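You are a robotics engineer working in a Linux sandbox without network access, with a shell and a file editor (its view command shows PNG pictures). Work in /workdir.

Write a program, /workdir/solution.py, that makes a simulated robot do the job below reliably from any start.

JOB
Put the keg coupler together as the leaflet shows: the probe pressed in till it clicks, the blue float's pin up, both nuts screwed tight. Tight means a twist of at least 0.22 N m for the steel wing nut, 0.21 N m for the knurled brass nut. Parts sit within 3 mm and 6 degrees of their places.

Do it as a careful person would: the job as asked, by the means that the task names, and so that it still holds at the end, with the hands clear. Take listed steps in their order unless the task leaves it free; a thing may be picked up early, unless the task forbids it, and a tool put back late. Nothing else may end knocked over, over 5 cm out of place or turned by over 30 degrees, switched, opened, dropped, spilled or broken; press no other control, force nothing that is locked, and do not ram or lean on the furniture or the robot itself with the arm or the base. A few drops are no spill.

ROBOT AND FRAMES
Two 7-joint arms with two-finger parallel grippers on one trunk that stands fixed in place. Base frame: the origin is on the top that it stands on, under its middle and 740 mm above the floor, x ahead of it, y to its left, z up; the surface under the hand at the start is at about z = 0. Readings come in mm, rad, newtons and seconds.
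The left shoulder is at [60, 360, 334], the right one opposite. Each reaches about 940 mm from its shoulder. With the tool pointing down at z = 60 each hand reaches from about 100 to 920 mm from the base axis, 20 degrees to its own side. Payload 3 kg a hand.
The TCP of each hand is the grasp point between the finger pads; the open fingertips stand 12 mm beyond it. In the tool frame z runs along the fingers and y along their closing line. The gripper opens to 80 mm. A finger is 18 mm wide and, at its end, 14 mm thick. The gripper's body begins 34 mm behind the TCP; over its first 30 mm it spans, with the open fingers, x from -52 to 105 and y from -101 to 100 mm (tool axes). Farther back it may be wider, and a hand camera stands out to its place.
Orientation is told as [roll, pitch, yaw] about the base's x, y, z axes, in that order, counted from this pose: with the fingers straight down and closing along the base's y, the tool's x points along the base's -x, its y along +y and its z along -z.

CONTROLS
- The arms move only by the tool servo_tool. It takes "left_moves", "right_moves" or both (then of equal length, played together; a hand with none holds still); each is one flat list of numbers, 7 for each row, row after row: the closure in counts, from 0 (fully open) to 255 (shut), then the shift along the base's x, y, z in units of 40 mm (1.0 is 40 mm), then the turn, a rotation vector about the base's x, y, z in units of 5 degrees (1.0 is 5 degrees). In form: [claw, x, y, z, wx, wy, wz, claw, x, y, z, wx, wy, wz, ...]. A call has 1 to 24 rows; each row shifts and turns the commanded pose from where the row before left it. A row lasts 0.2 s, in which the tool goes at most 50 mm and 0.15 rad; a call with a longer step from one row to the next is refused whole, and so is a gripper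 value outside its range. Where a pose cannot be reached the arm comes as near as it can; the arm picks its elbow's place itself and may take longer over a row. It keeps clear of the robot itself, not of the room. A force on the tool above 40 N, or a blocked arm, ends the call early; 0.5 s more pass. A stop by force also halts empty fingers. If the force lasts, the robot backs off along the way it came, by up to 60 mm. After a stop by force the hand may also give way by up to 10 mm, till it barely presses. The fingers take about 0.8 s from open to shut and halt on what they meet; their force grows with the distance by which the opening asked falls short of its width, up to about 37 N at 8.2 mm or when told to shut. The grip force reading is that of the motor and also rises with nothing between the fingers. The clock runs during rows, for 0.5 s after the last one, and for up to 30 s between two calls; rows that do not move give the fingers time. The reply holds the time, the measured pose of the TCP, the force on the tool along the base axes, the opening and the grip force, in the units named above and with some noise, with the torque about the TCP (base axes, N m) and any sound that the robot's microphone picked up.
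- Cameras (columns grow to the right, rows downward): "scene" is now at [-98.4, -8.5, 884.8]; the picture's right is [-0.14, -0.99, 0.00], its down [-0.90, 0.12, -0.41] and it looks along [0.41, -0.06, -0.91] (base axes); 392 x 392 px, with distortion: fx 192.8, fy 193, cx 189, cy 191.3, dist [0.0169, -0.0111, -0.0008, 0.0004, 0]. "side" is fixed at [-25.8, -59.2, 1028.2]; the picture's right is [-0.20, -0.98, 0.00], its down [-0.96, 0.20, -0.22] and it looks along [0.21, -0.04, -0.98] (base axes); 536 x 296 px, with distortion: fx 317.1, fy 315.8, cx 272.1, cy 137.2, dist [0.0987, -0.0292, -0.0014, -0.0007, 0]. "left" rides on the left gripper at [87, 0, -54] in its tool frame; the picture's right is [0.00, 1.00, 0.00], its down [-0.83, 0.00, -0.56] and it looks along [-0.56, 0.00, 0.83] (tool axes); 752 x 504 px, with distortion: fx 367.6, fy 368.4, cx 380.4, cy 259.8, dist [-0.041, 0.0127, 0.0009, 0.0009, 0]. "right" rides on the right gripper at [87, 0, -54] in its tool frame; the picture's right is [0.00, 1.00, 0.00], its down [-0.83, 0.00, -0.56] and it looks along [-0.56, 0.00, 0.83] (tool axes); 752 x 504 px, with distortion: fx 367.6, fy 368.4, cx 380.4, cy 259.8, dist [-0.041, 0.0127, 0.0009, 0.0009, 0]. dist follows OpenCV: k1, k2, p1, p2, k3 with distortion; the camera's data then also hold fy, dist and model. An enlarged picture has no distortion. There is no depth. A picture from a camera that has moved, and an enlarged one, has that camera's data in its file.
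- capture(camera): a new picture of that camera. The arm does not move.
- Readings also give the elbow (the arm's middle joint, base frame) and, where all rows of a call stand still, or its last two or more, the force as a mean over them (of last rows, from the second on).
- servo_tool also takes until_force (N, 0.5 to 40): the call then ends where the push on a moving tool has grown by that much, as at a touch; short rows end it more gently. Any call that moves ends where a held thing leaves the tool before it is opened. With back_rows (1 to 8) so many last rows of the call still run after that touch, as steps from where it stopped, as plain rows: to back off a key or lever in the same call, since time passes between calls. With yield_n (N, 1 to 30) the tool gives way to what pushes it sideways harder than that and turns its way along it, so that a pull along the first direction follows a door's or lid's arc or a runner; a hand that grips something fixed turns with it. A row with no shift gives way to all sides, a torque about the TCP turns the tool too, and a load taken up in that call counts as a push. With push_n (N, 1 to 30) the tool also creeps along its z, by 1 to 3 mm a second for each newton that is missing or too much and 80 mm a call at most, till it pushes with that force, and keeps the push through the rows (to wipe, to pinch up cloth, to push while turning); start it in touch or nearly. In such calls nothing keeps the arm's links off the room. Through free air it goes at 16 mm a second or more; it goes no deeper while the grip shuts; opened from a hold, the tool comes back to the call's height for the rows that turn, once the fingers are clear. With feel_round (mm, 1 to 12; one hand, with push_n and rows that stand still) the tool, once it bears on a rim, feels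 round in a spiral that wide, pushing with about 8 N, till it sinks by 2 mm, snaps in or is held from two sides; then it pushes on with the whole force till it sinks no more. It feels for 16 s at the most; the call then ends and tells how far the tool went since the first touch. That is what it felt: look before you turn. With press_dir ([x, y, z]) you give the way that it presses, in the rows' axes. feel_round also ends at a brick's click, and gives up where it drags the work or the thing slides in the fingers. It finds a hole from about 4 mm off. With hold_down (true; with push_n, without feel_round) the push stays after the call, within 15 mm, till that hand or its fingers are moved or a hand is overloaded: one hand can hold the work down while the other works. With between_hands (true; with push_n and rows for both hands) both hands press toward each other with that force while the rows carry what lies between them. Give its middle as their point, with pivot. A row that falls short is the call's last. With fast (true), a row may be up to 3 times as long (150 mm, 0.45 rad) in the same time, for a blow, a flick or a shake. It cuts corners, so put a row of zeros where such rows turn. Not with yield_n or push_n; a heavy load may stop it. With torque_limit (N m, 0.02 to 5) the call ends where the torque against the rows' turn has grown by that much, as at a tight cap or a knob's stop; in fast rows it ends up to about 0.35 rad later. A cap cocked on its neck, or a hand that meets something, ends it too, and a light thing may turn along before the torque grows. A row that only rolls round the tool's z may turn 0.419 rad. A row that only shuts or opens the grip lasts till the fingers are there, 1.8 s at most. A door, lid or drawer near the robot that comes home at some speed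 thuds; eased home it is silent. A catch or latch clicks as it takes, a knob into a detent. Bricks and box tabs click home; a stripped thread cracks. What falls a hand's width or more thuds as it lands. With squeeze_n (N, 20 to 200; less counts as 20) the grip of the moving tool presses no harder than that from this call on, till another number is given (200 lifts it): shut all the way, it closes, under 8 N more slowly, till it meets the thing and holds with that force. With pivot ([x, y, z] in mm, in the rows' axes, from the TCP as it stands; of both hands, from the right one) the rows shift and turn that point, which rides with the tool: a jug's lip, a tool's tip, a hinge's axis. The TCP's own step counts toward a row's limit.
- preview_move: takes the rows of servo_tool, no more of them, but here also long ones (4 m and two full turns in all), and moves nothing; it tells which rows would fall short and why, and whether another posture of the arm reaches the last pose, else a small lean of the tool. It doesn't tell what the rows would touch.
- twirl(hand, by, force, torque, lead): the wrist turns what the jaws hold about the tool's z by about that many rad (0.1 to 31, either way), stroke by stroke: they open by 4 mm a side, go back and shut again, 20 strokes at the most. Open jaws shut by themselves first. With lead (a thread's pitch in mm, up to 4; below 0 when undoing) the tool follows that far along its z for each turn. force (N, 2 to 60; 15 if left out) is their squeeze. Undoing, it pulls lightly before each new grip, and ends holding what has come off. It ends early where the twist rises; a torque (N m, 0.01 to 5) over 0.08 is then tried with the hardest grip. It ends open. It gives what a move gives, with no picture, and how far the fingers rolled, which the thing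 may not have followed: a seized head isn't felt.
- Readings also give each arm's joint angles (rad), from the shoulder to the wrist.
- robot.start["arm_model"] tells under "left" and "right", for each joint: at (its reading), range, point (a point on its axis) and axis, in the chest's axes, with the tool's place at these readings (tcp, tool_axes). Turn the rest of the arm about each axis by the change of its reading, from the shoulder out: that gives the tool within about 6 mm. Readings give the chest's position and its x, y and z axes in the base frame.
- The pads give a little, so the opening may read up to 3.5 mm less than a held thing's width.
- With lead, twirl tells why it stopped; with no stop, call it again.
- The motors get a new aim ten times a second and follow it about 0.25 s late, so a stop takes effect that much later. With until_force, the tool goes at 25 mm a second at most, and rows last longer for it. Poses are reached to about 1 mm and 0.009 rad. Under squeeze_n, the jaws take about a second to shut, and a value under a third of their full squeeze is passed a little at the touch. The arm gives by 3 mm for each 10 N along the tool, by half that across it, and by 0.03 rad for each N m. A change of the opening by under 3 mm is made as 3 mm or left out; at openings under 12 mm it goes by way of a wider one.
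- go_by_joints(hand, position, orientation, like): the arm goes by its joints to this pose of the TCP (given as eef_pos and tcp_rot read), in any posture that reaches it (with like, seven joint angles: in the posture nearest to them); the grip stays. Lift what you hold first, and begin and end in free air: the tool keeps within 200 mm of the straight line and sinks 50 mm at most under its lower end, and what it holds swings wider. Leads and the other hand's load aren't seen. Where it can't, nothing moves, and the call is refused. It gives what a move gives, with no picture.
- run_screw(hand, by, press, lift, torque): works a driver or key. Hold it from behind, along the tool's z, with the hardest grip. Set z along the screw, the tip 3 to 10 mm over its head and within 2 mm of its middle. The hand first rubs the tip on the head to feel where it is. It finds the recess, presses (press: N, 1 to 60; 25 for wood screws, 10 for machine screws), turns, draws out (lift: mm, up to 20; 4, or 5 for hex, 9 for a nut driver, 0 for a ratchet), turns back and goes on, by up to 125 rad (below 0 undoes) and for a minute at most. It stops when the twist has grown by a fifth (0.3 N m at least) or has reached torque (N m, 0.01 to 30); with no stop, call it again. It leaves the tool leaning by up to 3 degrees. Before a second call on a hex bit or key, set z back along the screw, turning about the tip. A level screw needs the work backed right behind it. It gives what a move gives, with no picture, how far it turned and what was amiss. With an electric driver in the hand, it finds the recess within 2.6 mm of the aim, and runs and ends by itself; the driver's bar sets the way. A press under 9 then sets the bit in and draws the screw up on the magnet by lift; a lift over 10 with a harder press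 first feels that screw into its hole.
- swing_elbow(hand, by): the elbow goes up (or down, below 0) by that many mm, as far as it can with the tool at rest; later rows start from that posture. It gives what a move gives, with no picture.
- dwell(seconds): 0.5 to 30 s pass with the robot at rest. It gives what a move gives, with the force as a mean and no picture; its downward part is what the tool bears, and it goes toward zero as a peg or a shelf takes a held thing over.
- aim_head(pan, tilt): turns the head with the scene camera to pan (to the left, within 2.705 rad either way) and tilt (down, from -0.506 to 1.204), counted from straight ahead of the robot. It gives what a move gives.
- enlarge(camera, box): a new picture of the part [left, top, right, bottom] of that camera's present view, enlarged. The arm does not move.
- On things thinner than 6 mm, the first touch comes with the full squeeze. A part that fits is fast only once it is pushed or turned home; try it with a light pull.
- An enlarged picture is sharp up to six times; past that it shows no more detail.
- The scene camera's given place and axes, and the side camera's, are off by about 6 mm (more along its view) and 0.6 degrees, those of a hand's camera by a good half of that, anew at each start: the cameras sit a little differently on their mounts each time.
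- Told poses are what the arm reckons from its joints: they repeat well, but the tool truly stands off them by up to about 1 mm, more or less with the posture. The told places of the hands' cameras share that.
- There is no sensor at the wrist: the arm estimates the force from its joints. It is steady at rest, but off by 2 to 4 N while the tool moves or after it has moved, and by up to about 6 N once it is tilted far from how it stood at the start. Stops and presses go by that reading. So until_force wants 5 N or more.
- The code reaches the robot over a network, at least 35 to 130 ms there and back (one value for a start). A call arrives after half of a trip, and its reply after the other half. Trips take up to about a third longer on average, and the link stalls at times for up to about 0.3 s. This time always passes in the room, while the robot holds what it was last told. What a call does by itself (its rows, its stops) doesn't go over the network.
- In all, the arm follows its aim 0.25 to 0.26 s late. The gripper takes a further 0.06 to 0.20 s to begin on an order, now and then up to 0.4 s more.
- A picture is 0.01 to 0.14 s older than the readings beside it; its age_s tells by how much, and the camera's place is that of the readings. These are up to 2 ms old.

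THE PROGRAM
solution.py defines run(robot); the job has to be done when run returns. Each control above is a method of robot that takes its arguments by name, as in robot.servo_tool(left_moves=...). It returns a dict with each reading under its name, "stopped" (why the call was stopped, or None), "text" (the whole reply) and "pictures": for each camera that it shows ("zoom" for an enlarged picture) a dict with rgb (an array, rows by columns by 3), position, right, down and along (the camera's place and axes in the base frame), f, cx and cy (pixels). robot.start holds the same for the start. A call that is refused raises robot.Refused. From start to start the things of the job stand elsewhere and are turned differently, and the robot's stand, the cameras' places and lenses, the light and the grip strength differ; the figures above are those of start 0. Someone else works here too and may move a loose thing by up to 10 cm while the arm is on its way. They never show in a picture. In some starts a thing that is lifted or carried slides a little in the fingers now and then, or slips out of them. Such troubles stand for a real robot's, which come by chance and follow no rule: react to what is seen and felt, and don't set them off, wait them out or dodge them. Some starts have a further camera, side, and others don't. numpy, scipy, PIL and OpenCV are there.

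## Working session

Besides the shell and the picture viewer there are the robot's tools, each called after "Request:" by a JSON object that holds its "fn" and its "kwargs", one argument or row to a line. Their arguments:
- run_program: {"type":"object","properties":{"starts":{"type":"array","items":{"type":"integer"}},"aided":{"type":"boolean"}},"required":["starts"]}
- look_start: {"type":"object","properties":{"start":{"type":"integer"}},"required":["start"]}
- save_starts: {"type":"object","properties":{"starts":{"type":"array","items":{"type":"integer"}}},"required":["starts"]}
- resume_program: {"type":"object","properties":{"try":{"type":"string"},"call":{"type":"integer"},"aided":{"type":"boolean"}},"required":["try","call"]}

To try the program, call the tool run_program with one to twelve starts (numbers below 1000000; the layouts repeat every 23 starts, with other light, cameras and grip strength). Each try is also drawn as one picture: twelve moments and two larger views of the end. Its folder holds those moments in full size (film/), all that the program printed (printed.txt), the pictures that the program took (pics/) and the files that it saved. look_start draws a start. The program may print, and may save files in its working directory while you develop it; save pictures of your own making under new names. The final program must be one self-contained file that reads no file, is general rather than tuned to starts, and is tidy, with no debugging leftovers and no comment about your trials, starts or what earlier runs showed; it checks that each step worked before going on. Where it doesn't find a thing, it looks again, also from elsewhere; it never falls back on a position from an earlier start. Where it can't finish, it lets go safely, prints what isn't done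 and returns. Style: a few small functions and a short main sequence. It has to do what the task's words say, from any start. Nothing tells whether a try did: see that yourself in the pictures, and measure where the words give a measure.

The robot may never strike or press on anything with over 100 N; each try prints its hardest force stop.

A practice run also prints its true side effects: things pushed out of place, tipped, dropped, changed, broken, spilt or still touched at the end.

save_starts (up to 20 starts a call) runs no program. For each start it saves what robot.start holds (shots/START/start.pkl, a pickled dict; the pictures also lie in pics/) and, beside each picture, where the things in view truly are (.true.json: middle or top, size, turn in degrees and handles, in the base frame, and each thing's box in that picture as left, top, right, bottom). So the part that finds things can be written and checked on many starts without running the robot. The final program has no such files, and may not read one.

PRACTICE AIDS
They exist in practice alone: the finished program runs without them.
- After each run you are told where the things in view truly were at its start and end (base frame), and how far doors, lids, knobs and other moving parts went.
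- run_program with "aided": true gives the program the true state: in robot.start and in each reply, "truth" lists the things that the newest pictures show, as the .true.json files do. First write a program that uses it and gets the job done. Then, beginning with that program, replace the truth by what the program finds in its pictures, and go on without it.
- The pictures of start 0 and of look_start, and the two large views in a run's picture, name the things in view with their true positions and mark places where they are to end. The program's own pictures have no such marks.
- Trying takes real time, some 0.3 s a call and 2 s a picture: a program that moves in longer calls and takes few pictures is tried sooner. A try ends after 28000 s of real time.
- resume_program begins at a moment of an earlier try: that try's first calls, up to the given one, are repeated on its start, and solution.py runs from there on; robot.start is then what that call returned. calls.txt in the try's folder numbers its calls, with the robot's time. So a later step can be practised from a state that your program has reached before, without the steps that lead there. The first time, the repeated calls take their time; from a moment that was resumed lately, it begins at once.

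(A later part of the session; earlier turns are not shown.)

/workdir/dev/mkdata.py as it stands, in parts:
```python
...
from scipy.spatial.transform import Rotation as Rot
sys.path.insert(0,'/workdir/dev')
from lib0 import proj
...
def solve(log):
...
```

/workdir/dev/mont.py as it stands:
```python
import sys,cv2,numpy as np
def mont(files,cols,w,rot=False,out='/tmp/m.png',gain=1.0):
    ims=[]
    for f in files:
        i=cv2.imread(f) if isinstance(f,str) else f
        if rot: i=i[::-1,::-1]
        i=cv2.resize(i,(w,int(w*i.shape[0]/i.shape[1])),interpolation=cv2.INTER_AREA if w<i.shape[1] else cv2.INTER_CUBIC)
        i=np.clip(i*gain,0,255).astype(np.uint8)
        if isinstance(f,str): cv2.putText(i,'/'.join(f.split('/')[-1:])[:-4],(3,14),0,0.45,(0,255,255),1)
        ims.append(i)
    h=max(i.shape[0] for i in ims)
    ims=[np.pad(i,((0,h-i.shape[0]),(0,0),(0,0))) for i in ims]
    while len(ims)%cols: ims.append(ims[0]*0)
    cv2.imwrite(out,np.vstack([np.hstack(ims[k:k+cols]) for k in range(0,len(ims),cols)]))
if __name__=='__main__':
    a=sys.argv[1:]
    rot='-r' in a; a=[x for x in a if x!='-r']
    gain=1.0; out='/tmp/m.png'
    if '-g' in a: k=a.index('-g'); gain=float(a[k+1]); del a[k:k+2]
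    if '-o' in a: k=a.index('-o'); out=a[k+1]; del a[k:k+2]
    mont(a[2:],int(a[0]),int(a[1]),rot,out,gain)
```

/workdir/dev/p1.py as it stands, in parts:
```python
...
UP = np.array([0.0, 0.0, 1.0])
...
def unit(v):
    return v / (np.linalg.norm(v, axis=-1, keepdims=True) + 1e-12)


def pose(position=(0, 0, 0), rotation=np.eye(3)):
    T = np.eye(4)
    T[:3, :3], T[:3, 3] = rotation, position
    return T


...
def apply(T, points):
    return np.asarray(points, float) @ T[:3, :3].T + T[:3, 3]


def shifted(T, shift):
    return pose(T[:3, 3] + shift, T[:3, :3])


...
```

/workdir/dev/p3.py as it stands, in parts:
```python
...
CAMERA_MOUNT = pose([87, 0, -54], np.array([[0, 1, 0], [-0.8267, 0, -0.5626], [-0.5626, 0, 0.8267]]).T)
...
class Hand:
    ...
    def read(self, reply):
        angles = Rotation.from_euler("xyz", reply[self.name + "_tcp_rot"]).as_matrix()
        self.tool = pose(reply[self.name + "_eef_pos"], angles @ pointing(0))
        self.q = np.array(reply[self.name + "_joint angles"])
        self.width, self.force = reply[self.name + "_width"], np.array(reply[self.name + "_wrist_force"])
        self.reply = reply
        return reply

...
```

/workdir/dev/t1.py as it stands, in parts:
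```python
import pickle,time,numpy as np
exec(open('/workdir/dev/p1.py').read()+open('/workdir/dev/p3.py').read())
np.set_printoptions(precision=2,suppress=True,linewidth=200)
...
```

View /tmp/m1.png

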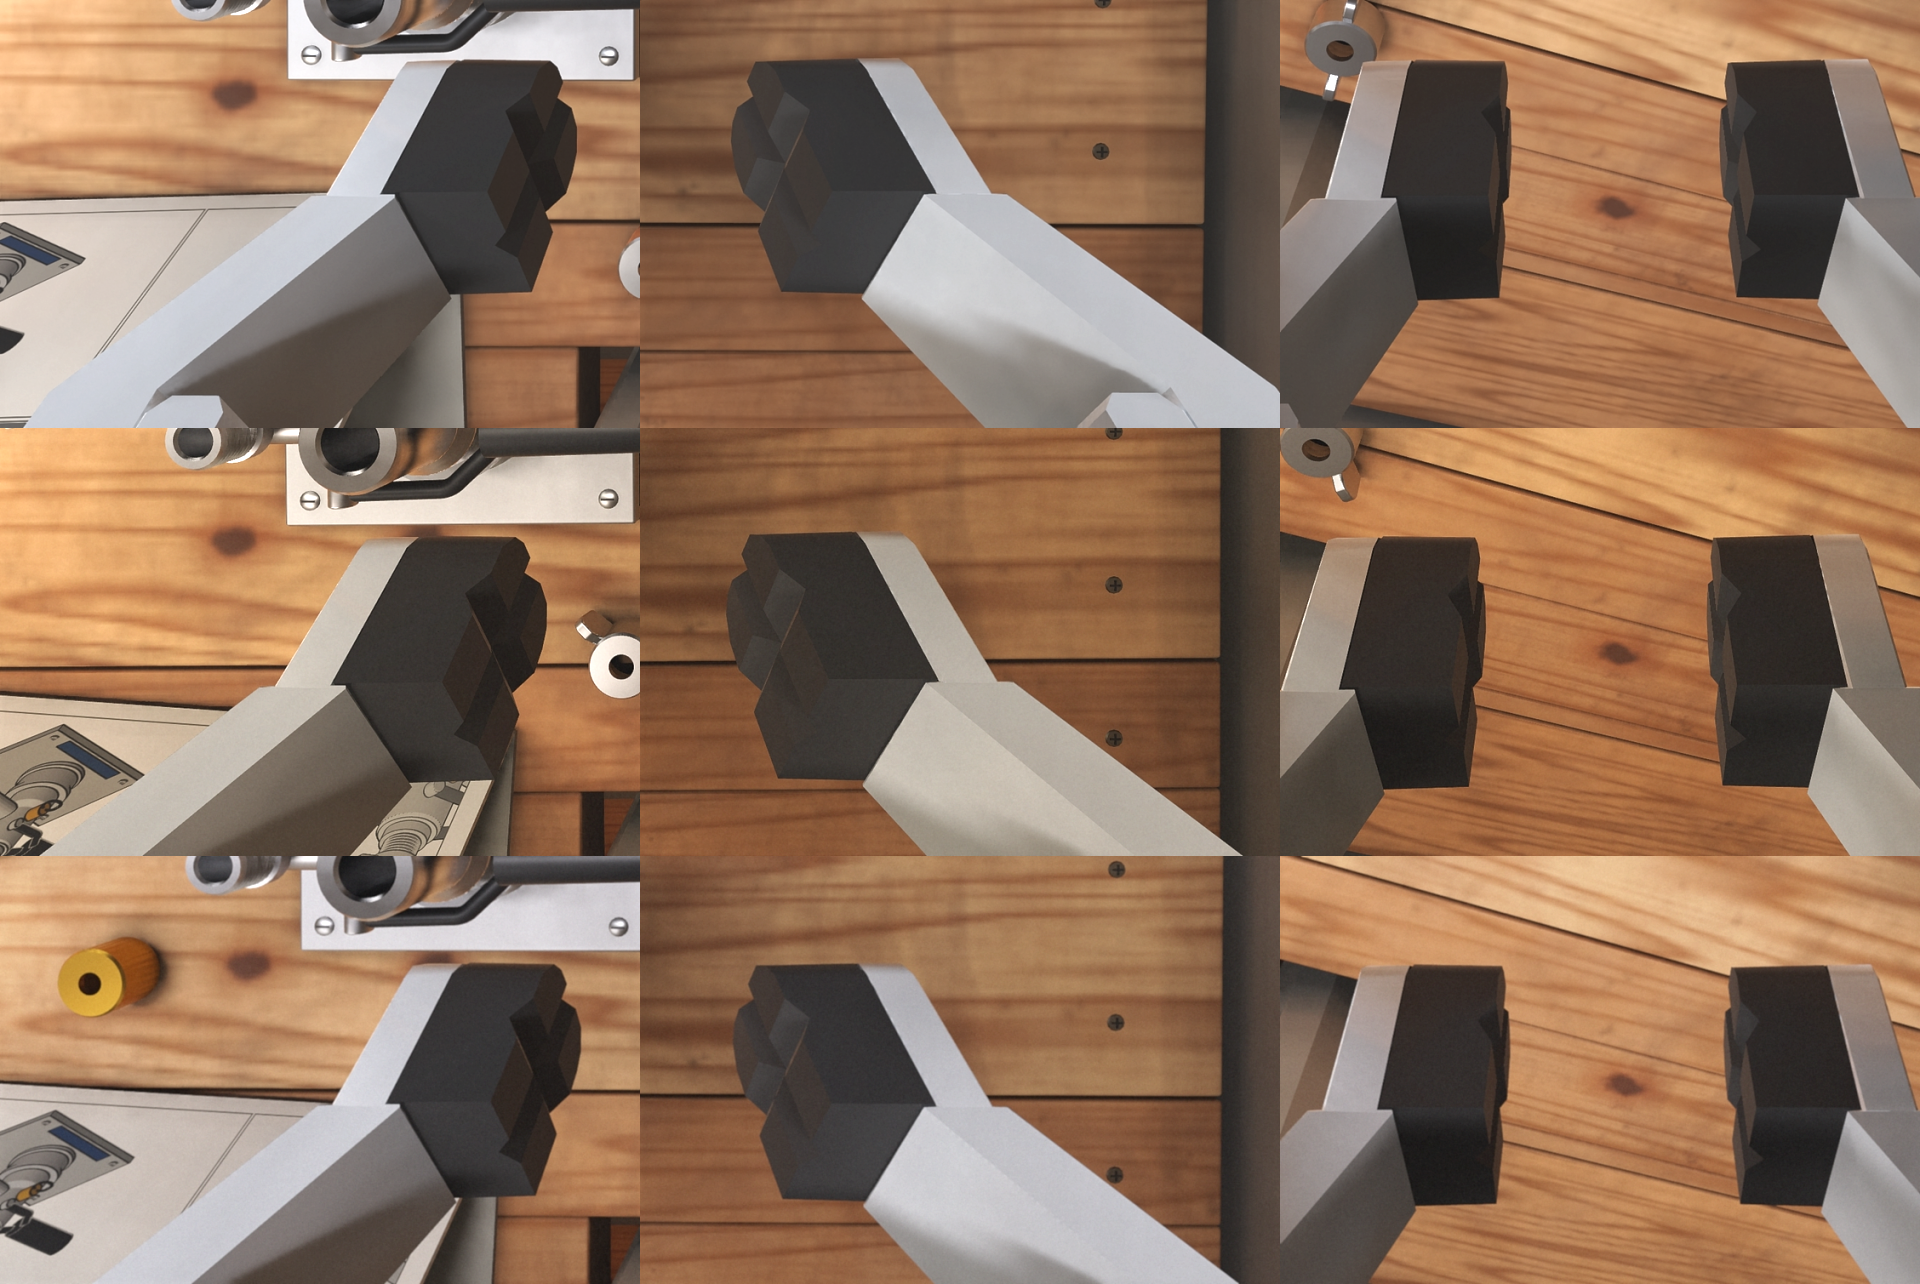

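```bash
cd /workdir; cat > dev/p2.py <<'E'


# ---------------------------------------------------------------- seeing

class View:
    """A picture with its camera, and the edges in it."""

    def __init__(self, picture, camera):
        self.rgb, self.camera = picture["rgb"], camera
        self.focal = np.array([picture["f"], picture.get("fy", picture["f"])])
        self.centre, self.dist = np.array([picture["cx"], picture["cy"]]), picture.get("dist", [0] * 5)
        self.logs = cv2.GaussianBlur(np.log(self.rgb.astype(np.float32) + 20), (0, 0), 0.8)
        gx, gy = (cv2.Scharr(self.logs, -1, dx, 1 - dx) / 32 for dx in (1, 0))
        strength = np.sqrt((gx * gx + gy * gy).mean(2)) + 1e-6
        self.edges = np.dstack([(gx * gx - gy * gy).mean(2), 2 * (gx * gy).mean(2)]) / strength[..., None]
        self.faint = 1.5 * np.median(strength) + 0.004
        self.contours = self.edges / (strength + 2 * self.faint)[..., None]

    def project(self, points):
        local = (points - self.camera[:3, 3]) @ self.camera[:3, :3]
        xy = np.clip(local[..., :2] / np.maximum(local[..., 2:], 1), -2, 2)
        (k1, k2, p1, p2, _), r2 = self.dist, (xy * xy).sum(-1, keepdims=True)
        xy = xy * (1 + k1 * r2 + k2 * r2 * r2 + 2 * (xy @ [p2, p1])[..., None]) + r2 * [p2, p1]
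        return xy * self.focal + self.centre

    def shows(self, points):
        pixels = self.project(points)
        return ((pixels > 3) & (pixels < np.array(self.rgb.shape[1::-1]) - 4)).all(-1)

    def sample(self, image, pixels):
        return cv2.remap(image, pixels.astype(np.float32), None, cv2.INTER_LINEAR)

    def across(self, points, tangents):
        """For points on lines: one pixel's step across the line, and the line's slant as the edge maps hold it."""
        rays = points - self.camera[:3, 3]
        normals, pixels = unit(np.cross(tangents, rays)), self.project(points)
        tx, ty = unit(self.project(points + tangents / 10) - pixels).T
        gain = np.abs(((self.project(points + normals / 10) - pixels) * np.c_[-ty, tx]).sum(1)) * 10
        return normals / (gain[:, None] + 1e-6), np.c_[ty * ty - tx * tx, -2 * tx * ty]

    def nearest_edges(self, points, tangents, reach):
        """For points on lines: the direction across, how far along it an edge lies, and how clear that is."""
        steps, slants = self.across(points, tangents)
        size = np.linalg.norm(steps, axis=1)
        spread = np.maximum(reach / np.median(size), 1.0)
        offsets = np.arange(-int(2 * spread) - 2, int(2 * spread) + 3)
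        pixels = self.project(points[:, None] + steps[:, None] * offsets[:, None])
        profile = (self.sample(self.edges, pixels) * slants[:, None]).sum(2)
        before, here, after = profile[:, :-2], profile[:, 1:-1], profile[:, 2:]
        clear = (here > np.maximum(np.maximum(before, after), 0)) * here ** 2 / (here ** 2 + self.faint ** 2)
        place = offsets[1:-1] + np.clip((after - before) / (4 * here - 2 * before - 2 * after + 1e-9), -1, 1)
        clear *= np.exp(-(place / spread) ** 2 / 2)
        best = np.arange(len(points)), (clear * np.abs(here) ** 0.2).argmax(1)
        return unit(steps), place[best] * size, clear[best]


class Shape:
    """A turned body, given by its profile of (radius, height) points, with further straight edges."""

    def __init__(self, profile=((0, 0), (0, 1)), lines=(), rings=(), step=1.5):
        self.profile, self.round = np.array(profile, float), not len(lines)
        self.radius, self.length = self.profile.max(0)
        inside = np.zeros((int(self.length * 10) + 20, int(self.radius * 10) + 10), np.uint8)
        cv2.fillPoly(inside, [np.int32(np.round(self.profile * 10) + [0, 10])], 1)
        self.inside = cv2.erode(inside, np.ones((5, 5))) > 0
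        sides = np.diff(self.profile, axis=0)
        bends = (unit(sides) * np.roll(unit(sides), 1, axis=0)).sum(1) < 0.9
        edges = [np.zeros((0, 2, 3))]
        for radius, height in [*self.profile[:-1][bends & (self.profile[:-1, 0] > 0)], *rings]:
            angles = np.linspace(0, 2 * np.pi, 8 + int(5 * radius / step), endpoint=False)
            out = np.c_[np.cos(angles), np.sin(angles), 0 * angles]
            edges.append(np.stack([out * radius + height * UP, np.cross(UP, out)], 1))
        for line in lines:
            for a, b in zip(np.array(line[:-1], float), np.array(line[1:], float)):
                edges.append([[point, unit(b - a)] for point in dotted(a, b, step)])
        self.edges = np.concatenate(edges)
        self.flanks = np.array([[*point, side[0] / side[1]] for corner, side in zip(self.profile, sides)
                                if side[1] > 0.5 and corner[0] > 0
                                for point in dotted(corner, corner + side, step)]).reshape(-1, 3)

    def outline(self, T, view):
        """The points and directions of the edges that a view shows of this shape at pose T."""
        eye = (view.camera[:3, 3] - T[:3, 3]) @ T[:3, :3]
        r, z, slope = self.flanks.T
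        cosine = (r + slope * (eye[2] - z)) / (np.hypot(*eye[:2]) + 1e-6)
        edges = [self.edges]
        for side in (-1, 1):
            angles = np.arctan2(eye[1], eye[0]) + side * np.arccos(np.clip(cosine, -1, 1))
            out = np.c_[np.cos(angles), np.sin(angles), 0 * angles]
            limb = np.stack([out * r[:, None] + z[:, None] * UP, unit(out * slope[:, None] + UP)], 1)
            edges.append(limb[np.abs(cosine) < 1])
        points, tangents = np.concatenate(edges).transpose(1, 0, 2)
        ways = np.arange(0.7, self.length + 2 * self.radius, 1.0 + self.length / 100)
        rays = points[:, None] + unit(eye - points)[:, None] * ways[:, None]
        rows = np.clip(rays[..., 2] * 10 + 10.5, 0, len(self.inside) - 1).astype(int)
        columns = np.minimum(np.hypot(rays[..., 0], rays[..., 1]) * 10 + 0.5, self.inside.shape[1] - 1).astype(int)
        points = apply(T, points)
        seen = ~self.inside[rows, columns].any(1) & view.shows(points)
        return points[seen], tangents[seen] @ T[:3, :3].T


def dotted(a, b, step):
    count = int(np.linalg.norm(b - a) / step) + 1
    return a + (b - a) * (np.arange(count)[:, None] + 0.5) / count


def fit(shape, T, views, freedom, reach=1.5):
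    """Moves the pose till the outline lies on the views' edges; also tells which share of it then does.

    Each row of freedom is a shift and a turn about the shape's middle by which the pose may be off.
    """
    freedom, moved, share = np.array(freedom, float), np.zeros(len(freedom)), 0.0
    for reach in np.geomspace(reach, 0.1, 9):
        middle, found = apply(T, shape.length / 2 * UP), [np.zeros((0, 8))]
        for view in views:
            points, tangents = shape.outline(T, view)
            if len(points):
                normals, offsets, clear = view.nearest_edges(points, tangents, reach)
                found.append(np.c_[normals, np.cross(points - middle, normals), offsets, clear])
        found = np.vstack(found)
        if len(found) < 12:
            return T, 0.0
        J, offsets, clear, step = found[:, :6] @ freedom.T, found[:, 6], found[:, 7], 0 * moved
        noise = np.median(np.abs(offsets[clear >= np.median(clear)])) + 0.03
        for scale in (3, 1.5, 1):
            weights = clear / ((scale * noise) ** 2 + (offsets - J @ step) ** 2) / 10
            step = np.linalg.solve((J.T * weights) @ J + np.eye(len(step)), (J.T * weights) @ offsets - moved)
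        moved, (shift, spin), share = moved + step, (step @ freedom).reshape(2, 3), clear.mean()
        T = pose(middle + shift, Rotation.from_rotvec(spin).as_matrix()) @ shifted(T, -middle)
    return T, share
E
cat > dev/base.py <<'E'
import pickle,time,sys,numpy as np
sys.path.insert(0,'/workdir/dev')
from mont import mont
exec(''.join(open('/workdir/dev/'+f).read() for f in ('p1.py','p2.py','p3.py')))
np.set_printoptions(precision=2,suppress=True,linewidth=200)
def told(c):
    return pose(c['position'],Rotation.from_matrix(np.stack([c['right'],c['down'],c['along']],1)).as_matrix())
def load(s): return pickle.load(open(f'/workdir/data/{s}.pkl','rb'))
def get(d,cam,tag): return [c for c in d['log'] if c['cam']==cam and c['tag']==tag]
def draw(view,items,gain=1.0,scale=1,rot=True,text=None):
    im=np.clip(view.rgb[...,::-1]*gain,0,255).astype(np.uint8).copy()
    if scale!=1: im=cv2.resize(im,None,fx=scale,fy=scale,interpolation=cv2.INTER_CUBIC)
    for k,(sh,T) in enumerate(items):
        for u,v in (view.project(sh.outline(T,view)[0])+0.5)*scale-0.5:
            cv2.circle(im,(int(u*16),int(v*16)),14,[(0,255,0),(255,0,255),(255,255,0),(0,255,255)][k%4],-1,cv2.LINE_AA,4)
    if rot: im=im[::-1,::-1].copy()
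    if text: cv2.putText(im,text,(5,22),0,0.7,(0,255,255),2)
    return im
E
cat > /tmp/a.py <<'E'
exec(open('/workdir/dev/base.py').read())
d=load(10)
ims=[]
for t in ('fr','fm'):
    c=get(d,'left',t)[0]; im=np.clip(c['rgb'][...,::-1]*1.5,0,255).astype(np.uint8).copy()
    for a in range(0,752,50):
        cv2.line(im,(a,0),(a,6),(0,255,0)); cv2.putText(im,str(a),(a,18),0,0.35,(0,255,0))
        cv2.line(im,(0,a),(6,a),(0,255,0)); cv2.putText(im,str(a),(8,a),0,0.35,(0,255,0))
    ims.append(im); print(c['width'],c['f'],c['cx'],c['cy'],np.linalg.inv(c['tool'])@told(c))
mont(ims,1,1504,out='/tmp/m1.png')
E
python3 /tmp/a.py
```

```text
80.0 1058.2 -316.8 -219.1 [[ -0.    -0.83  -0.56  86.36]
 [  1.    -0.     0.    -0.04]
 [ -0.    -0.56   0.83 -53.52]
 [  0.     0.     0.     1.  ]]
24.4 1076.0 376.5 -222.9 [[  0.    -0.83  -0.56  86.68]
 [  1.     0.    -0.    -0.25]
 [  0.    -0.56   0.83 -53.03]
 [  0.     0.     0.     1.  ]]
```

View /tmp/m1.png

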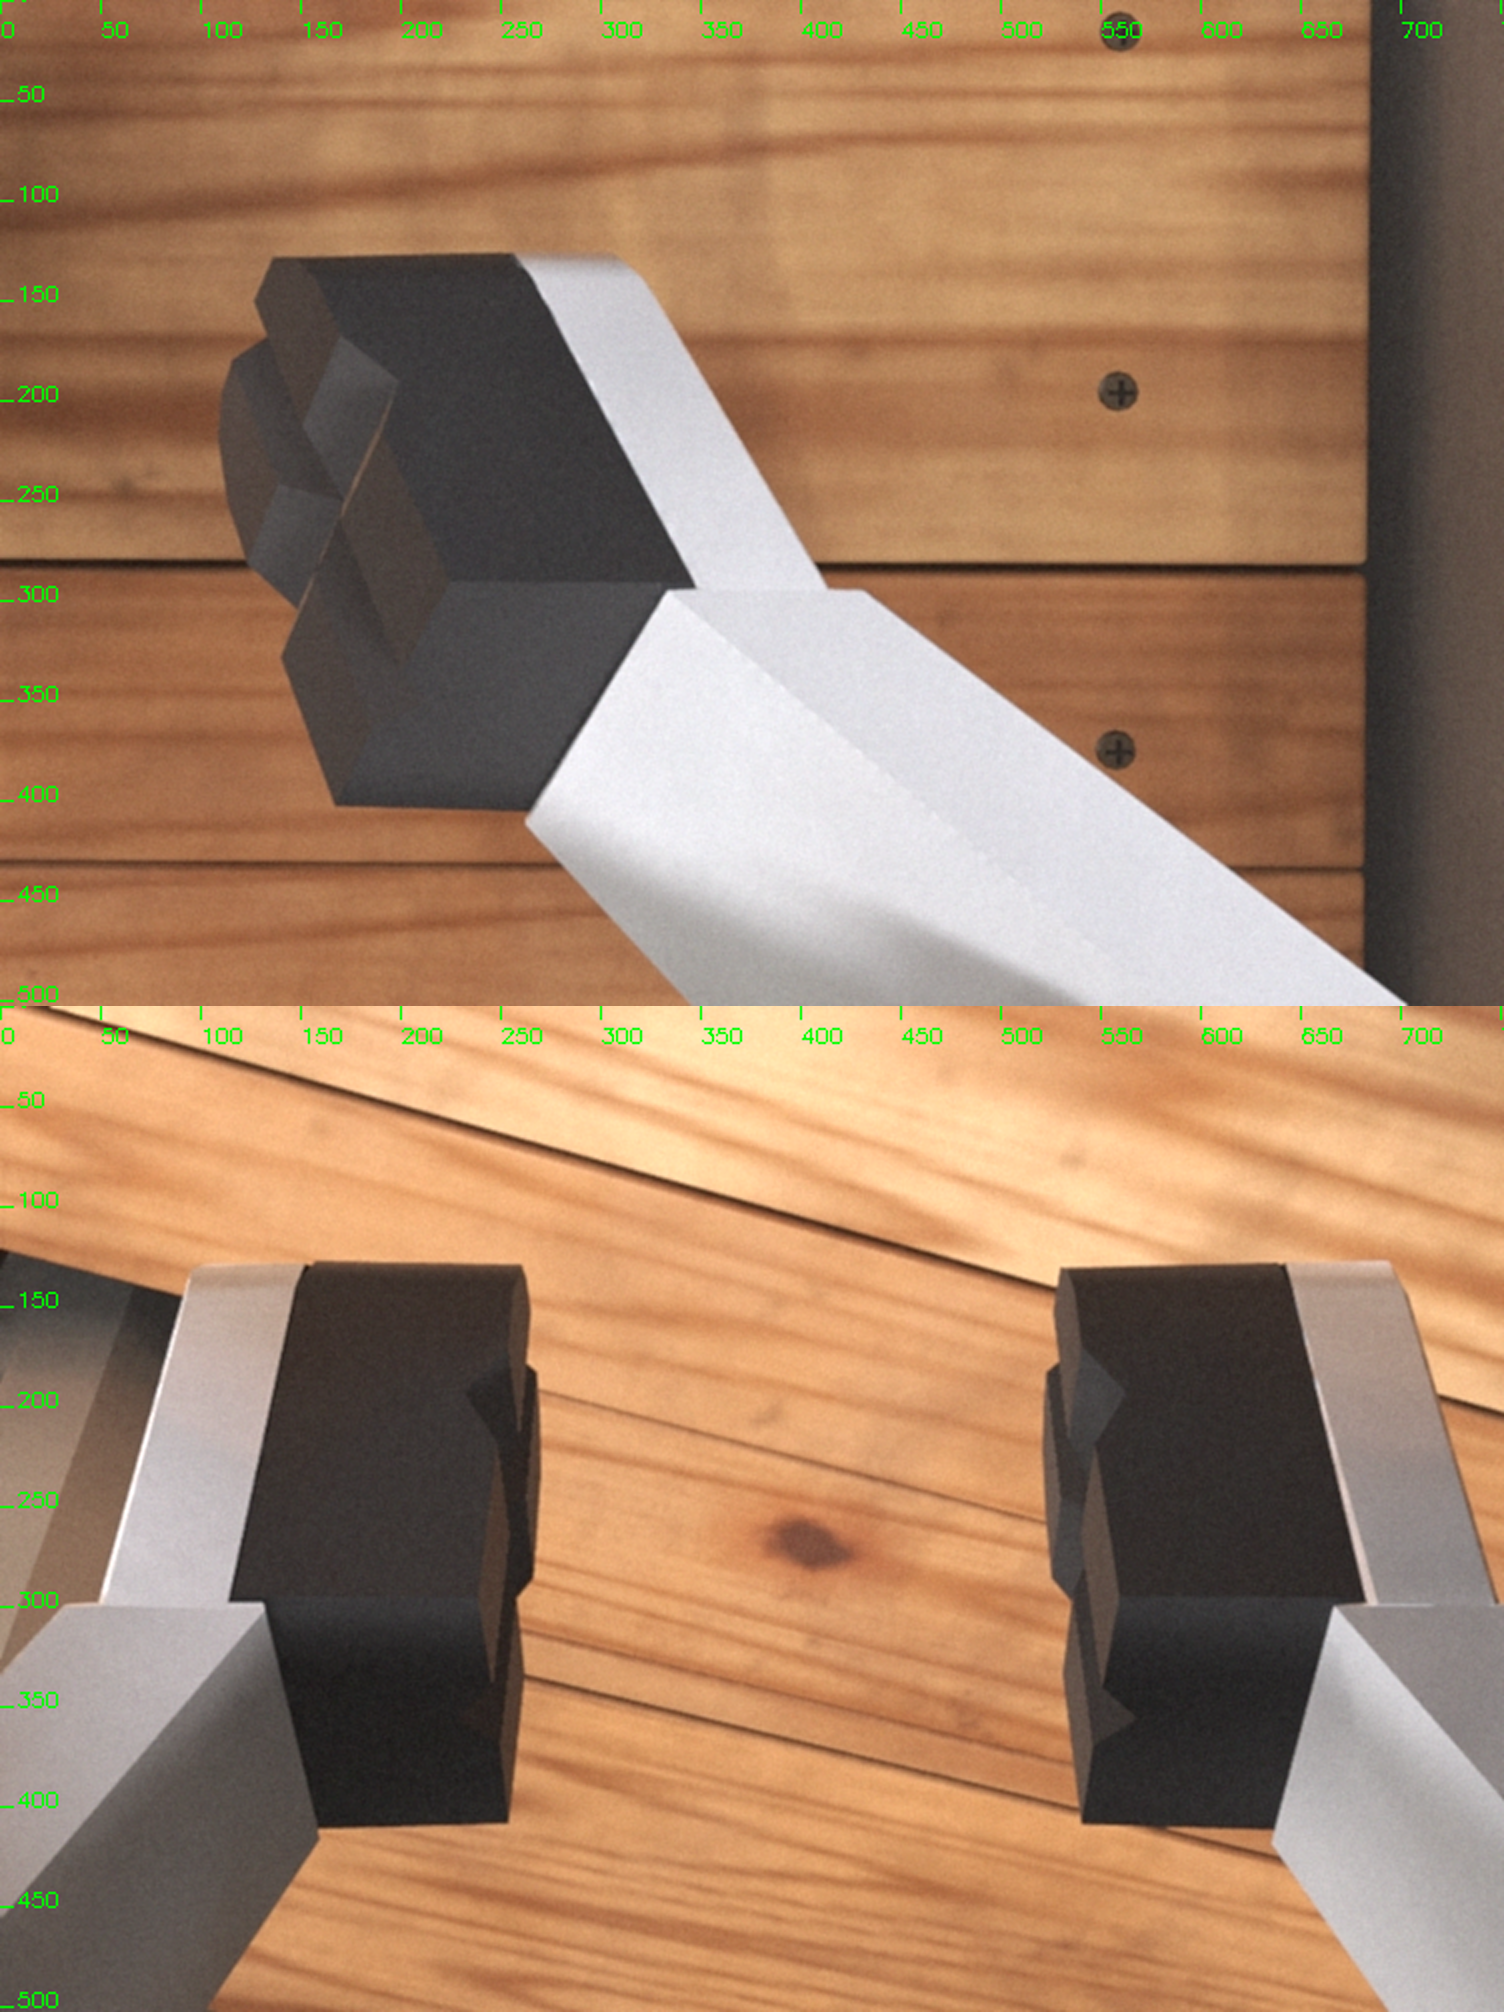

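```bash
cd /workdir; cat > /tmp/a.py <<'E'
exec(open('/workdir/dev/base.py').read())
for n in ('left','right'):
    A=[]
    for s in range(23):
        d=load(s); M=np.array([np.linalg.inv(CAMERA_MOUNT)@np.linalg.inv(c['tool'])@told(c) for c in d['log'] if c['cam']==n])
        v=np.c_[M[:,:3,3]@CAMERA_MOUNT[:3,:3].T,Rotation.from_matrix(M[:,:3,:3]).as_rotvec()*1000]; A.append(v)
    A=np.array(A); print(n,A.mean((0,1)),A.mean(1).std(0),A.std(1).mean(0)); print(A.mean(0)[:,:3].T)
d=load(10); e=d['cal']['left']; C=CAMERA_MOUNT@pose(e[:3],Rotation.from_rotvec(e[3:6]/300).as_matrix())
fr,fm=get(d,'left','fr')[0],get(d,'left','fm')[0]
def ray(c,u,v): return C[:3,:3]@unit(np.array([(u-c['cx'])/c['f'],(v-c['cy'])/c['f'],1]))
def tri(a,b,c):
    A=0;B=0
    for cc,uv,m in ((fr,a,1),(fm,b,1),(fm,c,-1)):
        if uv is None: continue
        r=ray(cc,*uv)*[1,m,1]; o=C[:3,3]*[1,m,1]-[0,cc['width']/2,0]; P=np.eye(3)-np.outer(r,r); A=A+P; B=B+P@o
    return np.linalg.solve(A,B)
for name,p in dict(A0=((137,128),(531,131),(261,130)),A1=((257,127),(642,129),(152,130)),B0=((268,145),(646,145),(149,145)),B1=((347,293),(682,298),(115,298)),C0=((323,142),(703,145),(92,145)),C1=((413,294),(749,298),(50,298)),D0=((334,296),(667,300),(132,299)),D1=((432,295),None,(32,299)),F1=((263,411),(636,418),(160,416)),G1=((346,502),(695,502),(105,502)),H0=((167,402),(541,410),(254,409)),H1=((265,405),(638,412),(158,411)),I0=((141,328),(531,335),(262,330)),N=((223,291),(559,296),(238,296)),V=((200,190),(563,193),(233,191))).items(): print(name,tri(*p))
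r=ray(fr,703,502); print(C[:3,3]+r*(10.5-C[0,3])/r[0]-[0,40,0])
E
OMP_NUM_THREADS=1 python3 /tmp/a.py
```

```text
left [-0.46  0.09  0.75  0.26  0.06 -0.43] [0.1  0.09 0.07 0.53 0.57 0.93] [0.15 0.18 0.15 0.74 0.69 0.71]
[[-0.43 -0.48 -0.48 -0.47 -0.59 -0.35 -0.45 -0.45]
 [ 0.07  0.21  0.21  0.21 -0.03 -0.01  0.05  0.03]
 [ 0.74  0.8   0.79  0.8   0.67  0.7   0.75  0.75]]
right [-0.05 -0.02 -0.31  0.25  0.1  -0.37] [0.2  0.21 0.14 0.55 0.58 0.95] [0.34 0.29 0.19 0.75 0.85 0.56]
[[-0.29  0.19  0.19  0.2   0.09 -0.34 -0.2  -0.21]
 [ 0.01 -0.04 -0.03 -0.04  0.02  0.01 -0.04 -0.04]
 [-0.43 -0.19 -0.19 -0.19 -0.26 -0.4  -0.38 -0.41]]
A0 [ 6.97 -0.25  9.62]
A1 [9.83 8.77 7.52]
B0 [10.33  8.62  5.48]
B1 [ 9.93  8.78 -7.55]
C0 [10.19 13.47  5.69]
C1 [10.05 13.62 -7.65]
D0 [10.35  7.45 -7.95]
D1 [11.14 14.14 -8.36]
F1 [-6.99  7.41 -8.02]
G1 [ -6.11  10.46 -14.81]
H0 [-7.13 -0.31 -7.33]
H1 [-6.56  7.57 -7.78]
I0 [-6.65 -0.45 -1.16]
N [ 9.55 -0.26 -7.18]
V [10.41  1.03  0.99]
[ 10.5   23.85 -21.67]
```

```bash
cd /workdir; cat > dev/fing.py <<'E'
exec(open('/workdir/dev/base.py').read())
# segments of the +y finger, y from width/2
S=np.array([[[6,0.3,8.6],[6,8,8.6]],[[8.7,8.7,4],[8.7,8.7,-8]],[[8.7,13.5,4],[8.7,13.5,-8]],[[9,7.7,-8.9],[9,13.8,-8.9]],
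 [[9.3,14.4,-9.6],[9.3,23.8,-22.6]],[[8,7.4,-9],[-7.5,7.4,-9]],[[-8.5,7.6,-9.6],[-8.5,10.5,-15.8]],[[-8.5,0.2,-8.4],[-8.5,7,-8.4]],[[-8.5,-0.3,-3],[-8.5,-0.3,-8]]],float)
S0=S.copy()
inst=[]
for s in range(23):
    d=load(s)
    for n in ('left','right'):
        vs=[]
        for t in ('fl','fr','fm'):
            c=get(d,n,t)[0]; v=View(c,CAMERA_MOUNT); v.width=c['width']; v.logs=None; v.edges=v.edges; vs.append(v)
            if s>1: v.rgb=np.broadcast_to(np.zeros(3,np.uint8),v.rgb.shape)
        inst.append(dict(s=s,n=n,vs=vs,cal=d['cal'][n]))
def shape(width): return Shape(lines=[(seg+[0,width/2,0])*[1,m,1] for seg in S for m in (1,-1)],step=0.7)
sh=shape(80)
g=np.arange(-6,6.1,0.5)
for I in inst:
    # coarse: shift of the model
    offs=np.array([CAMERA_MOUNT[:3,:3]@[a,b,c] for a in g for b in g for c in (-6,-3,0,3,6)]); sc=0
    for v in I['vs'][:2]:
        p,t=sh.outline(np.eye(4),v); _,sl=v.across(p,t); m=cv2.GaussianBlur(v.contours,(0,0),4)
        sc=sc+(v.sample(m,v.project(p+offs[:,None]))*sl).sum((1,2))
    T,share=fit(sh,pose(offs[sc.argmax()]),I['vs'][:2],np.diag([3,3,3,.005,.005,.005]),1.5)
    I['T']=T; I['dw']=0
    for v in I['vs']: v.contours=None
for it,reach in enumerate((1.0,0.7,0.5,0.3,0.2,0.15,0.1,0.1)):
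    N=S.size+7*len(inst); H=np.zeros((N,N)); b=np.zeros(N); res=[]
    for k,I in enumerate(inst):
        T=I['T']
        for vi,v in enumerate(I['vs']):
            for j,seg in enumerate(S):
                cnt=int(np.linalg.norm(seg[1]-seg[0])/0.6); u=(np.arange(cnt)+.5)/cnt
                for m in (1,-1):
                    M=np.array([1,m,1]); w=v.width+(I['dw'] if vi==2 else 0)
                    p=apply(T,(seg[0]+u[:,None]*(seg[1]-seg[0])+[0,w/2,0])*M); t=np.tile(T[:3,:3]@(unit(seg[1]-seg[0])*M),(cnt,1))
                    ok=v.shows(p)
                    if ok.sum()<3: continue
                    n,o,c=v.nearest_edges(p[ok],t[ok],reach); nl=n@T[:3,:3]*M
                    J=np.c_[nl*(1-u[ok,None]),nl*u[ok,None],n,np.cross(p[ok],n),nl[:,1]*0.5*(vi==2)]
                    idx=np.r_[6*j:6*j+6,S.size+7*k:S.size+7*k+7]; W=c/((reach/3)**2+o**2)/10
                    H[np.ix_(idx,idx)]+=(J.T*W)@J; b[idx]+=(J.T*W)@o; res.append((j,vi,np.median(o),c.mean(),k))
        # prior on camera error
        E=np.linalg.inv(T); cpos=CAMERA_MOUNT[:3,3]; e=np.r_[apply(E,cpos)-cpos,Rotation.from_matrix(E[:3,:3]).as_rotvec()]
        Jp=-np.eye(6); Jp[:3,3:]=-np.cross(np.eye(3),cpos).T; W=1/np.array([2.5]*3+[.004]*3)**2; idx=np.r_[S.size+7*k:S.size+7*k+6]
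        H[np.ix_(idx,idx)]+=(Jp.T*W)@Jp; b[idx]-=(Jp.T*W)@e; I['e']=e; H[S.size+7*k+6,S.size+7*k+6]+=1/0.3**2; b[S.size+7*k+6]-=I['dw']/0.09
    for j,seg in enumerate(S):
        t=unit(seg[1]-seg[0]); P=np.eye(3)*0.3+np.outer(t,t)*10
        for e_ in (0,1): idx=np.r_[6*j+3*e_:6*j+3*e_+3]; H[np.ix_(idx,idx)]+=P; b[idx]-=P@(seg[e_]-S0[j,e_])
    x=np.linalg.solve(H,b); S+=x[:S.size].reshape(S.shape)
    for k,I in enumerate(inst):
        y=x[S.size+7*k:][:7]; I['T']=pose(y[:3],Rotation.from_rotvec(y[3:6]).as_matrix())@I['T']; I['dw']+=y[6]
    res=np.array(res); print(reach,np.median(abs(res[:,2])),res[:,3].mean())
print(S.reshape(-1,6))
for j in range(len(S)): r=res[res[:,0]==j]; print(j,np.round([np.std(r[:,2]),np.median(abs(r[:,2])),r[:,3].mean()],3),[round(np.median(r[r[:,1]==v,2]),3) for v in range(3) if (r[:,1]==v).any()])
E=np.array([I['e'] for I in inst]); Rm=CAMERA_MOUNT[:3,:3]; F=np.c_[E[:,:3]@Rm,E[:,3:]@Rm*300]; Cc=np.array([I['cal'][:6] for I in inst])
print('mean',F.mean(0),'std',F.std(0)); print('table mean',Cc.mean(0),'diff std',(F-Cc).std(0)); print(np.array([I['dw'] for I in inst]))
print(np.c_[F,Cc][:8]); print([round(res[res[:,4]==k,3].mean(),2) for k in range(46)])
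pickle.dump((S,{(I['s'],I['n']):I['T'] for I in inst}),open('/workdir/data/fing.pkl','wb'))
mont([draw(v,[(shape(v.width),I['T'])],1.4,rot=False) for I in inst[:2] for v in I['vs']],3,640,out='/tmp/m1.png')
E
time OMP_NUM_THREADS=1 python3 dev/fing.py
```

```text
1.0 0.1554956078250783 0.8977942667242456
0.7 0.04512837719882801 0.8853967696056735
0.5 0.029505294835117647 0.8820503128341978
0.3 0.02559699975646424 0.8717252545584768
0.2 0.02076078486050889 0.8590259309728088
0.15 0.017949983142924883 0.8445429710549013
0.1 0.016399318979941055 0.8087946819528142
0.1 0.015439113319164265 0.808429530511775
[[  7.06   0.26   9.91   7.72   7.9    9.61]
 [  9.15   9.47   4.     9.18   9.43  -8.  ]
 [  9.43  14.14   4.     9.2   14.37  -7.99]
 [  9.73   7.75  -7.29   9.61  13.84  -7.41]
 [  9.35  16.43  -8.45  10.82  24.17 -22.23]
 [  8.     8.01  -7.23  -7.5    8.02  -7.22]
 [ -8.85   8.99  -8.78  -9.28  12.35 -14.69]
 [ -8.63   0.22  -6.53  -8.81   7.01  -6.62]
 [ -8.37   0.01  -3.    -8.4    0.08  -8.  ]]
0 [0.06 0.05 0.81] [np.float64(0.003), np.float64(-0.012), np.float64(0.002)]
1 [0.04 0.03 0.83] [np.float64(0.009), np.float64(0.003), np.float64(0.001)]
2 [0.04 0.02 0.82] [np.float64(-0.009), np.float64(-0.002), np.float64(-0.011)]
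3 [0.03 0.02 0.48] [np.float64(0.009), np.float64(-0.019), np.float64(0.003)]
4 [0.03 0.02 0.84] [np.float64(0.016), np.float64(0.005), np.float64(-0.003)]
5 [0.03 0.01 0.94] [np.float64(-0.0), np.float64(0.001), np.float64(0.003)]
6 [0.02 0.01 0.92] [np.float64(-0.008), np.float64(-0.008), np.float64(-0.008)]
7 [0.01 0.01 0.95] [np.float64(0.007), np.float64(-0.005), np.float64(0.002)]
8 [0.03 0.01 0.7 ] [np.float64(0.001), np.float64(0.002), np.float64(0.001)]
mean [-0.07  0.59 -0.39 -0.05 -0.02 -0.11] std [2.28 1.87 3.22 0.77 1.14 1.03]
table mean [ 0.02  1.51  0.28  0.47  0.06 -0.02] diff std [0.46 1.11 0.41 0.69 0.41 0.62]
[-0.02 -0.05 -0.01  0.09  0.09  0.02  0.06 -0.15  0.03 -0.01 -0.11  0.04  0.01  0.05  0.22 -0.06  0.08  0.06 -0.07 -0.12 -0.09  0.05  0.03  0.09 -0.14 -0.11 -0.    0.02 -0.1  -0.04  0.07  0.1   0.09
  0.02  0.07  0.09  0.12  0.03 -0.07  0.23  0.07  0.16 -0.08 -0.08  0.04 -0.07]
[[-2.19  3.19  1.71 -1.49  1.59 -0.07 -3.35  6.71  2.76  0.28  2.48  0.95]
 [-2.52  1.23 -1.7   0.87 -0.43 -0.1  -1.86  1.77 -0.79  1.2  -0.9  -0.45]
 [ 1.61  1.13  2.3  -0.31 -0.91  0.2   2.26  1.18  3.03 -0.47 -0.87  0.53]
 [ 0.92 -3.84 -6.41  0.3  -0.72  1.52  1.67 -1.59 -5.22  1.55 -0.68  0.14]
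 [-0.66 -2.72  0.92 -0.34  0.98 -1.08 -1.06  0.63  1.66  1.24  1.58 -0.43]
 [ 0.65 -1.4   1.77  0.24 -0.58 -1.01  0.57 -0.85  2.58  0.23 -0.76 -0.63]
 [ 0.98 -0.11  5.32 -0.04 -0.67  1.69  1.85 -0.16  6.14  0.01 -0.77  1.19]
 [ 0.09  0.23 -1.95  1.04  0.47  0.6  -0.07  3.69 -1.81  3.57  0.51  0.05]]
[np.float64(0.85), np.float64(0.78), np.float64(0.82), np.float64(0.76), np.float64(0.82), np.float64(0.8), np.float64(0.82), np.float64(0.81), np.float64(0.8), np.float64(0.79), np.float64(0.83), np.float64(0.81), np.float64(0.84), np.float64(0.76), np.float64(0.84), np.float64(0.78), np.float64(0.83), np.float64(0.82), np.float64(0.83), np.float64(0.77), np.float64(0.82), np.float64(0.79), np.float64(0.84), np.float64(0.82), np.float64(0.84), np.float64(0.8), np.float64(0.81), np.float64(0.74), np.float64(0.84), np.float64(0.79), np.float64(0.83), np.float64(0.79), np.float64(0.82), np.float64(0.8), np.float64(0.85), np.float64(0.79), np.float64(0.82), np.float64(0.82), np.float64(0.84), np.float64(0.8), np.float64(0.84), np.float64(0.79), np.float64(0.79), np.float64(0.81), np.float64(0.81), np.float64(0.75)]
real	0m19.732s
user	0m18.642s
sys	0m1.370s
```

View /tmp/m1.png

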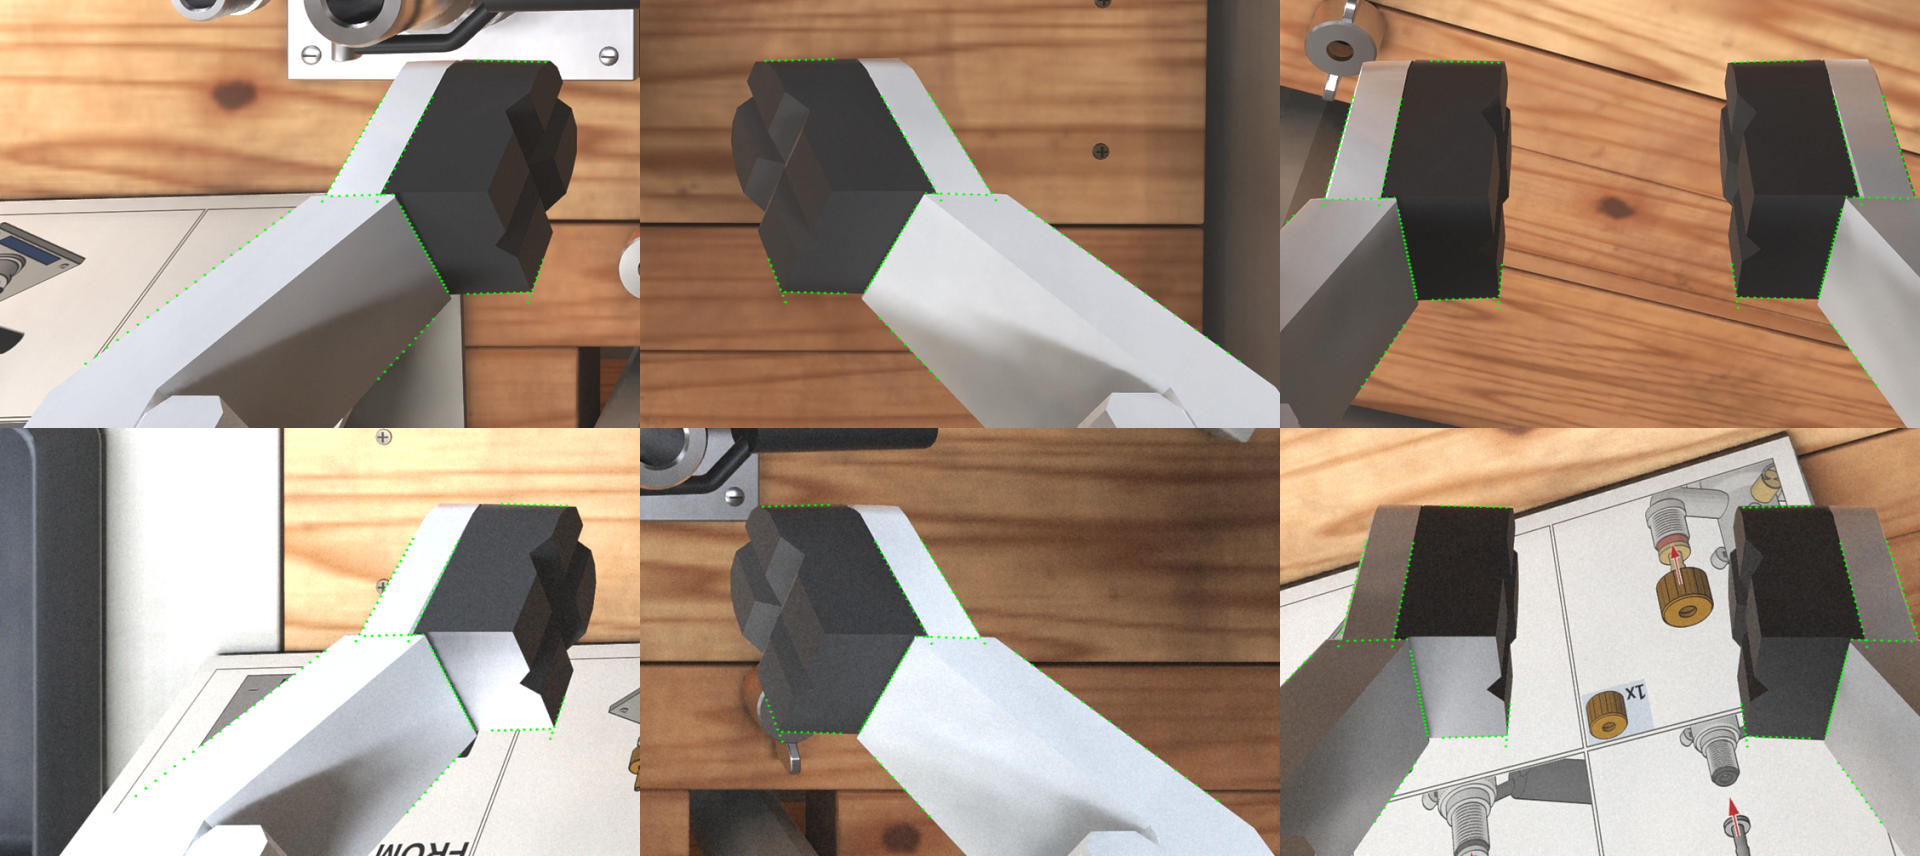

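```bash
cd /workdir; python3 - <<'E'
s=open('dev/fing.py').read()
s=s.replace("S0=S.copy()","""S=np.array([[[7,.5,9.7],[7,7.8,9.7]],[[8.85,9.45,4],[8.85,9.45,-6]],[[9,14.15,4],[9,14.3,-6]],
 [[9.3,16.9,-9.3],[10.4,24,-22]],[[7.7,8,-7.25],[-7.8,8,-7.25]],[[-9.1,8.6,-8.1],[-9.6,12.35,-14.7]],[[-9,0.4,-6.55],[-9,7.2,-6.55]],[[-8.7,0,-1.5],[-8.7,0,-6]]],float)
S0=S.copy()""").replace("np.eye(3)*0.3+","np.diag([300,0.3,0.3])+")
s=s.replace("print(np.c_[F,Cc][:8]); print([round(res[res[:,4]==k,3].mean(),2) for k in range(46)])","").replace("; print(np.array([I['dw'] for I in inst]))","").replace(",[round(np.median(r[r[:,1]==v,2]),3) for v in range(3) if (r[:,1]==v).any()])",")")
open('dev/fing.py','w').write(s)
E
OMP_NUM_THREADS=1 python3 dev/fing.py | tail -20
```

```text
0.1 0.016047405086560093 0.8985656049796515
0.1 0.014708657024953999 0.8983917998028763
[[  7.     0.48  10.3    7.01   7.78  10.52]
 [  8.86   9.49   4.     8.84   9.47  -6.  ]
 [  9.05  14.22   3.99   8.95  14.37  -5.99]
 [  9.27  17.15  -9.23  10.4   24.41 -21.76]
 [  7.7    8.04  -6.65  -7.8    8.04  -6.65]
 [ -9.11   8.85  -7.95  -9.6   12.62 -14.55]
 [ -9.     0.42  -5.93  -9.01   7.21  -6.12]
 [ -8.67   0.02  -1.51  -8.7    0.08  -6.  ]]
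0 [0.06 0.05 0.81]
1 [0.04 0.03 0.91]
2 [0.05 0.03 0.86]
3 [0.04 0.02 0.81]
4 [0.03 0.01 0.95]
5 [0.02 0.01 0.92]
6 [0.01 0.01 0.95]
7 [0.03 0.01 0.94]
mean [-0.06  0.51  0.2  -0.06 -0.04 -0.1 ] std [2.29 1.88 3.22 0.74 1.12 1.02]
table mean [ 0.02  1.51  0.28  0.47  0.06 -0.02] diff std [0.46 1.11 0.42 0.7  0.38 0.63]
```

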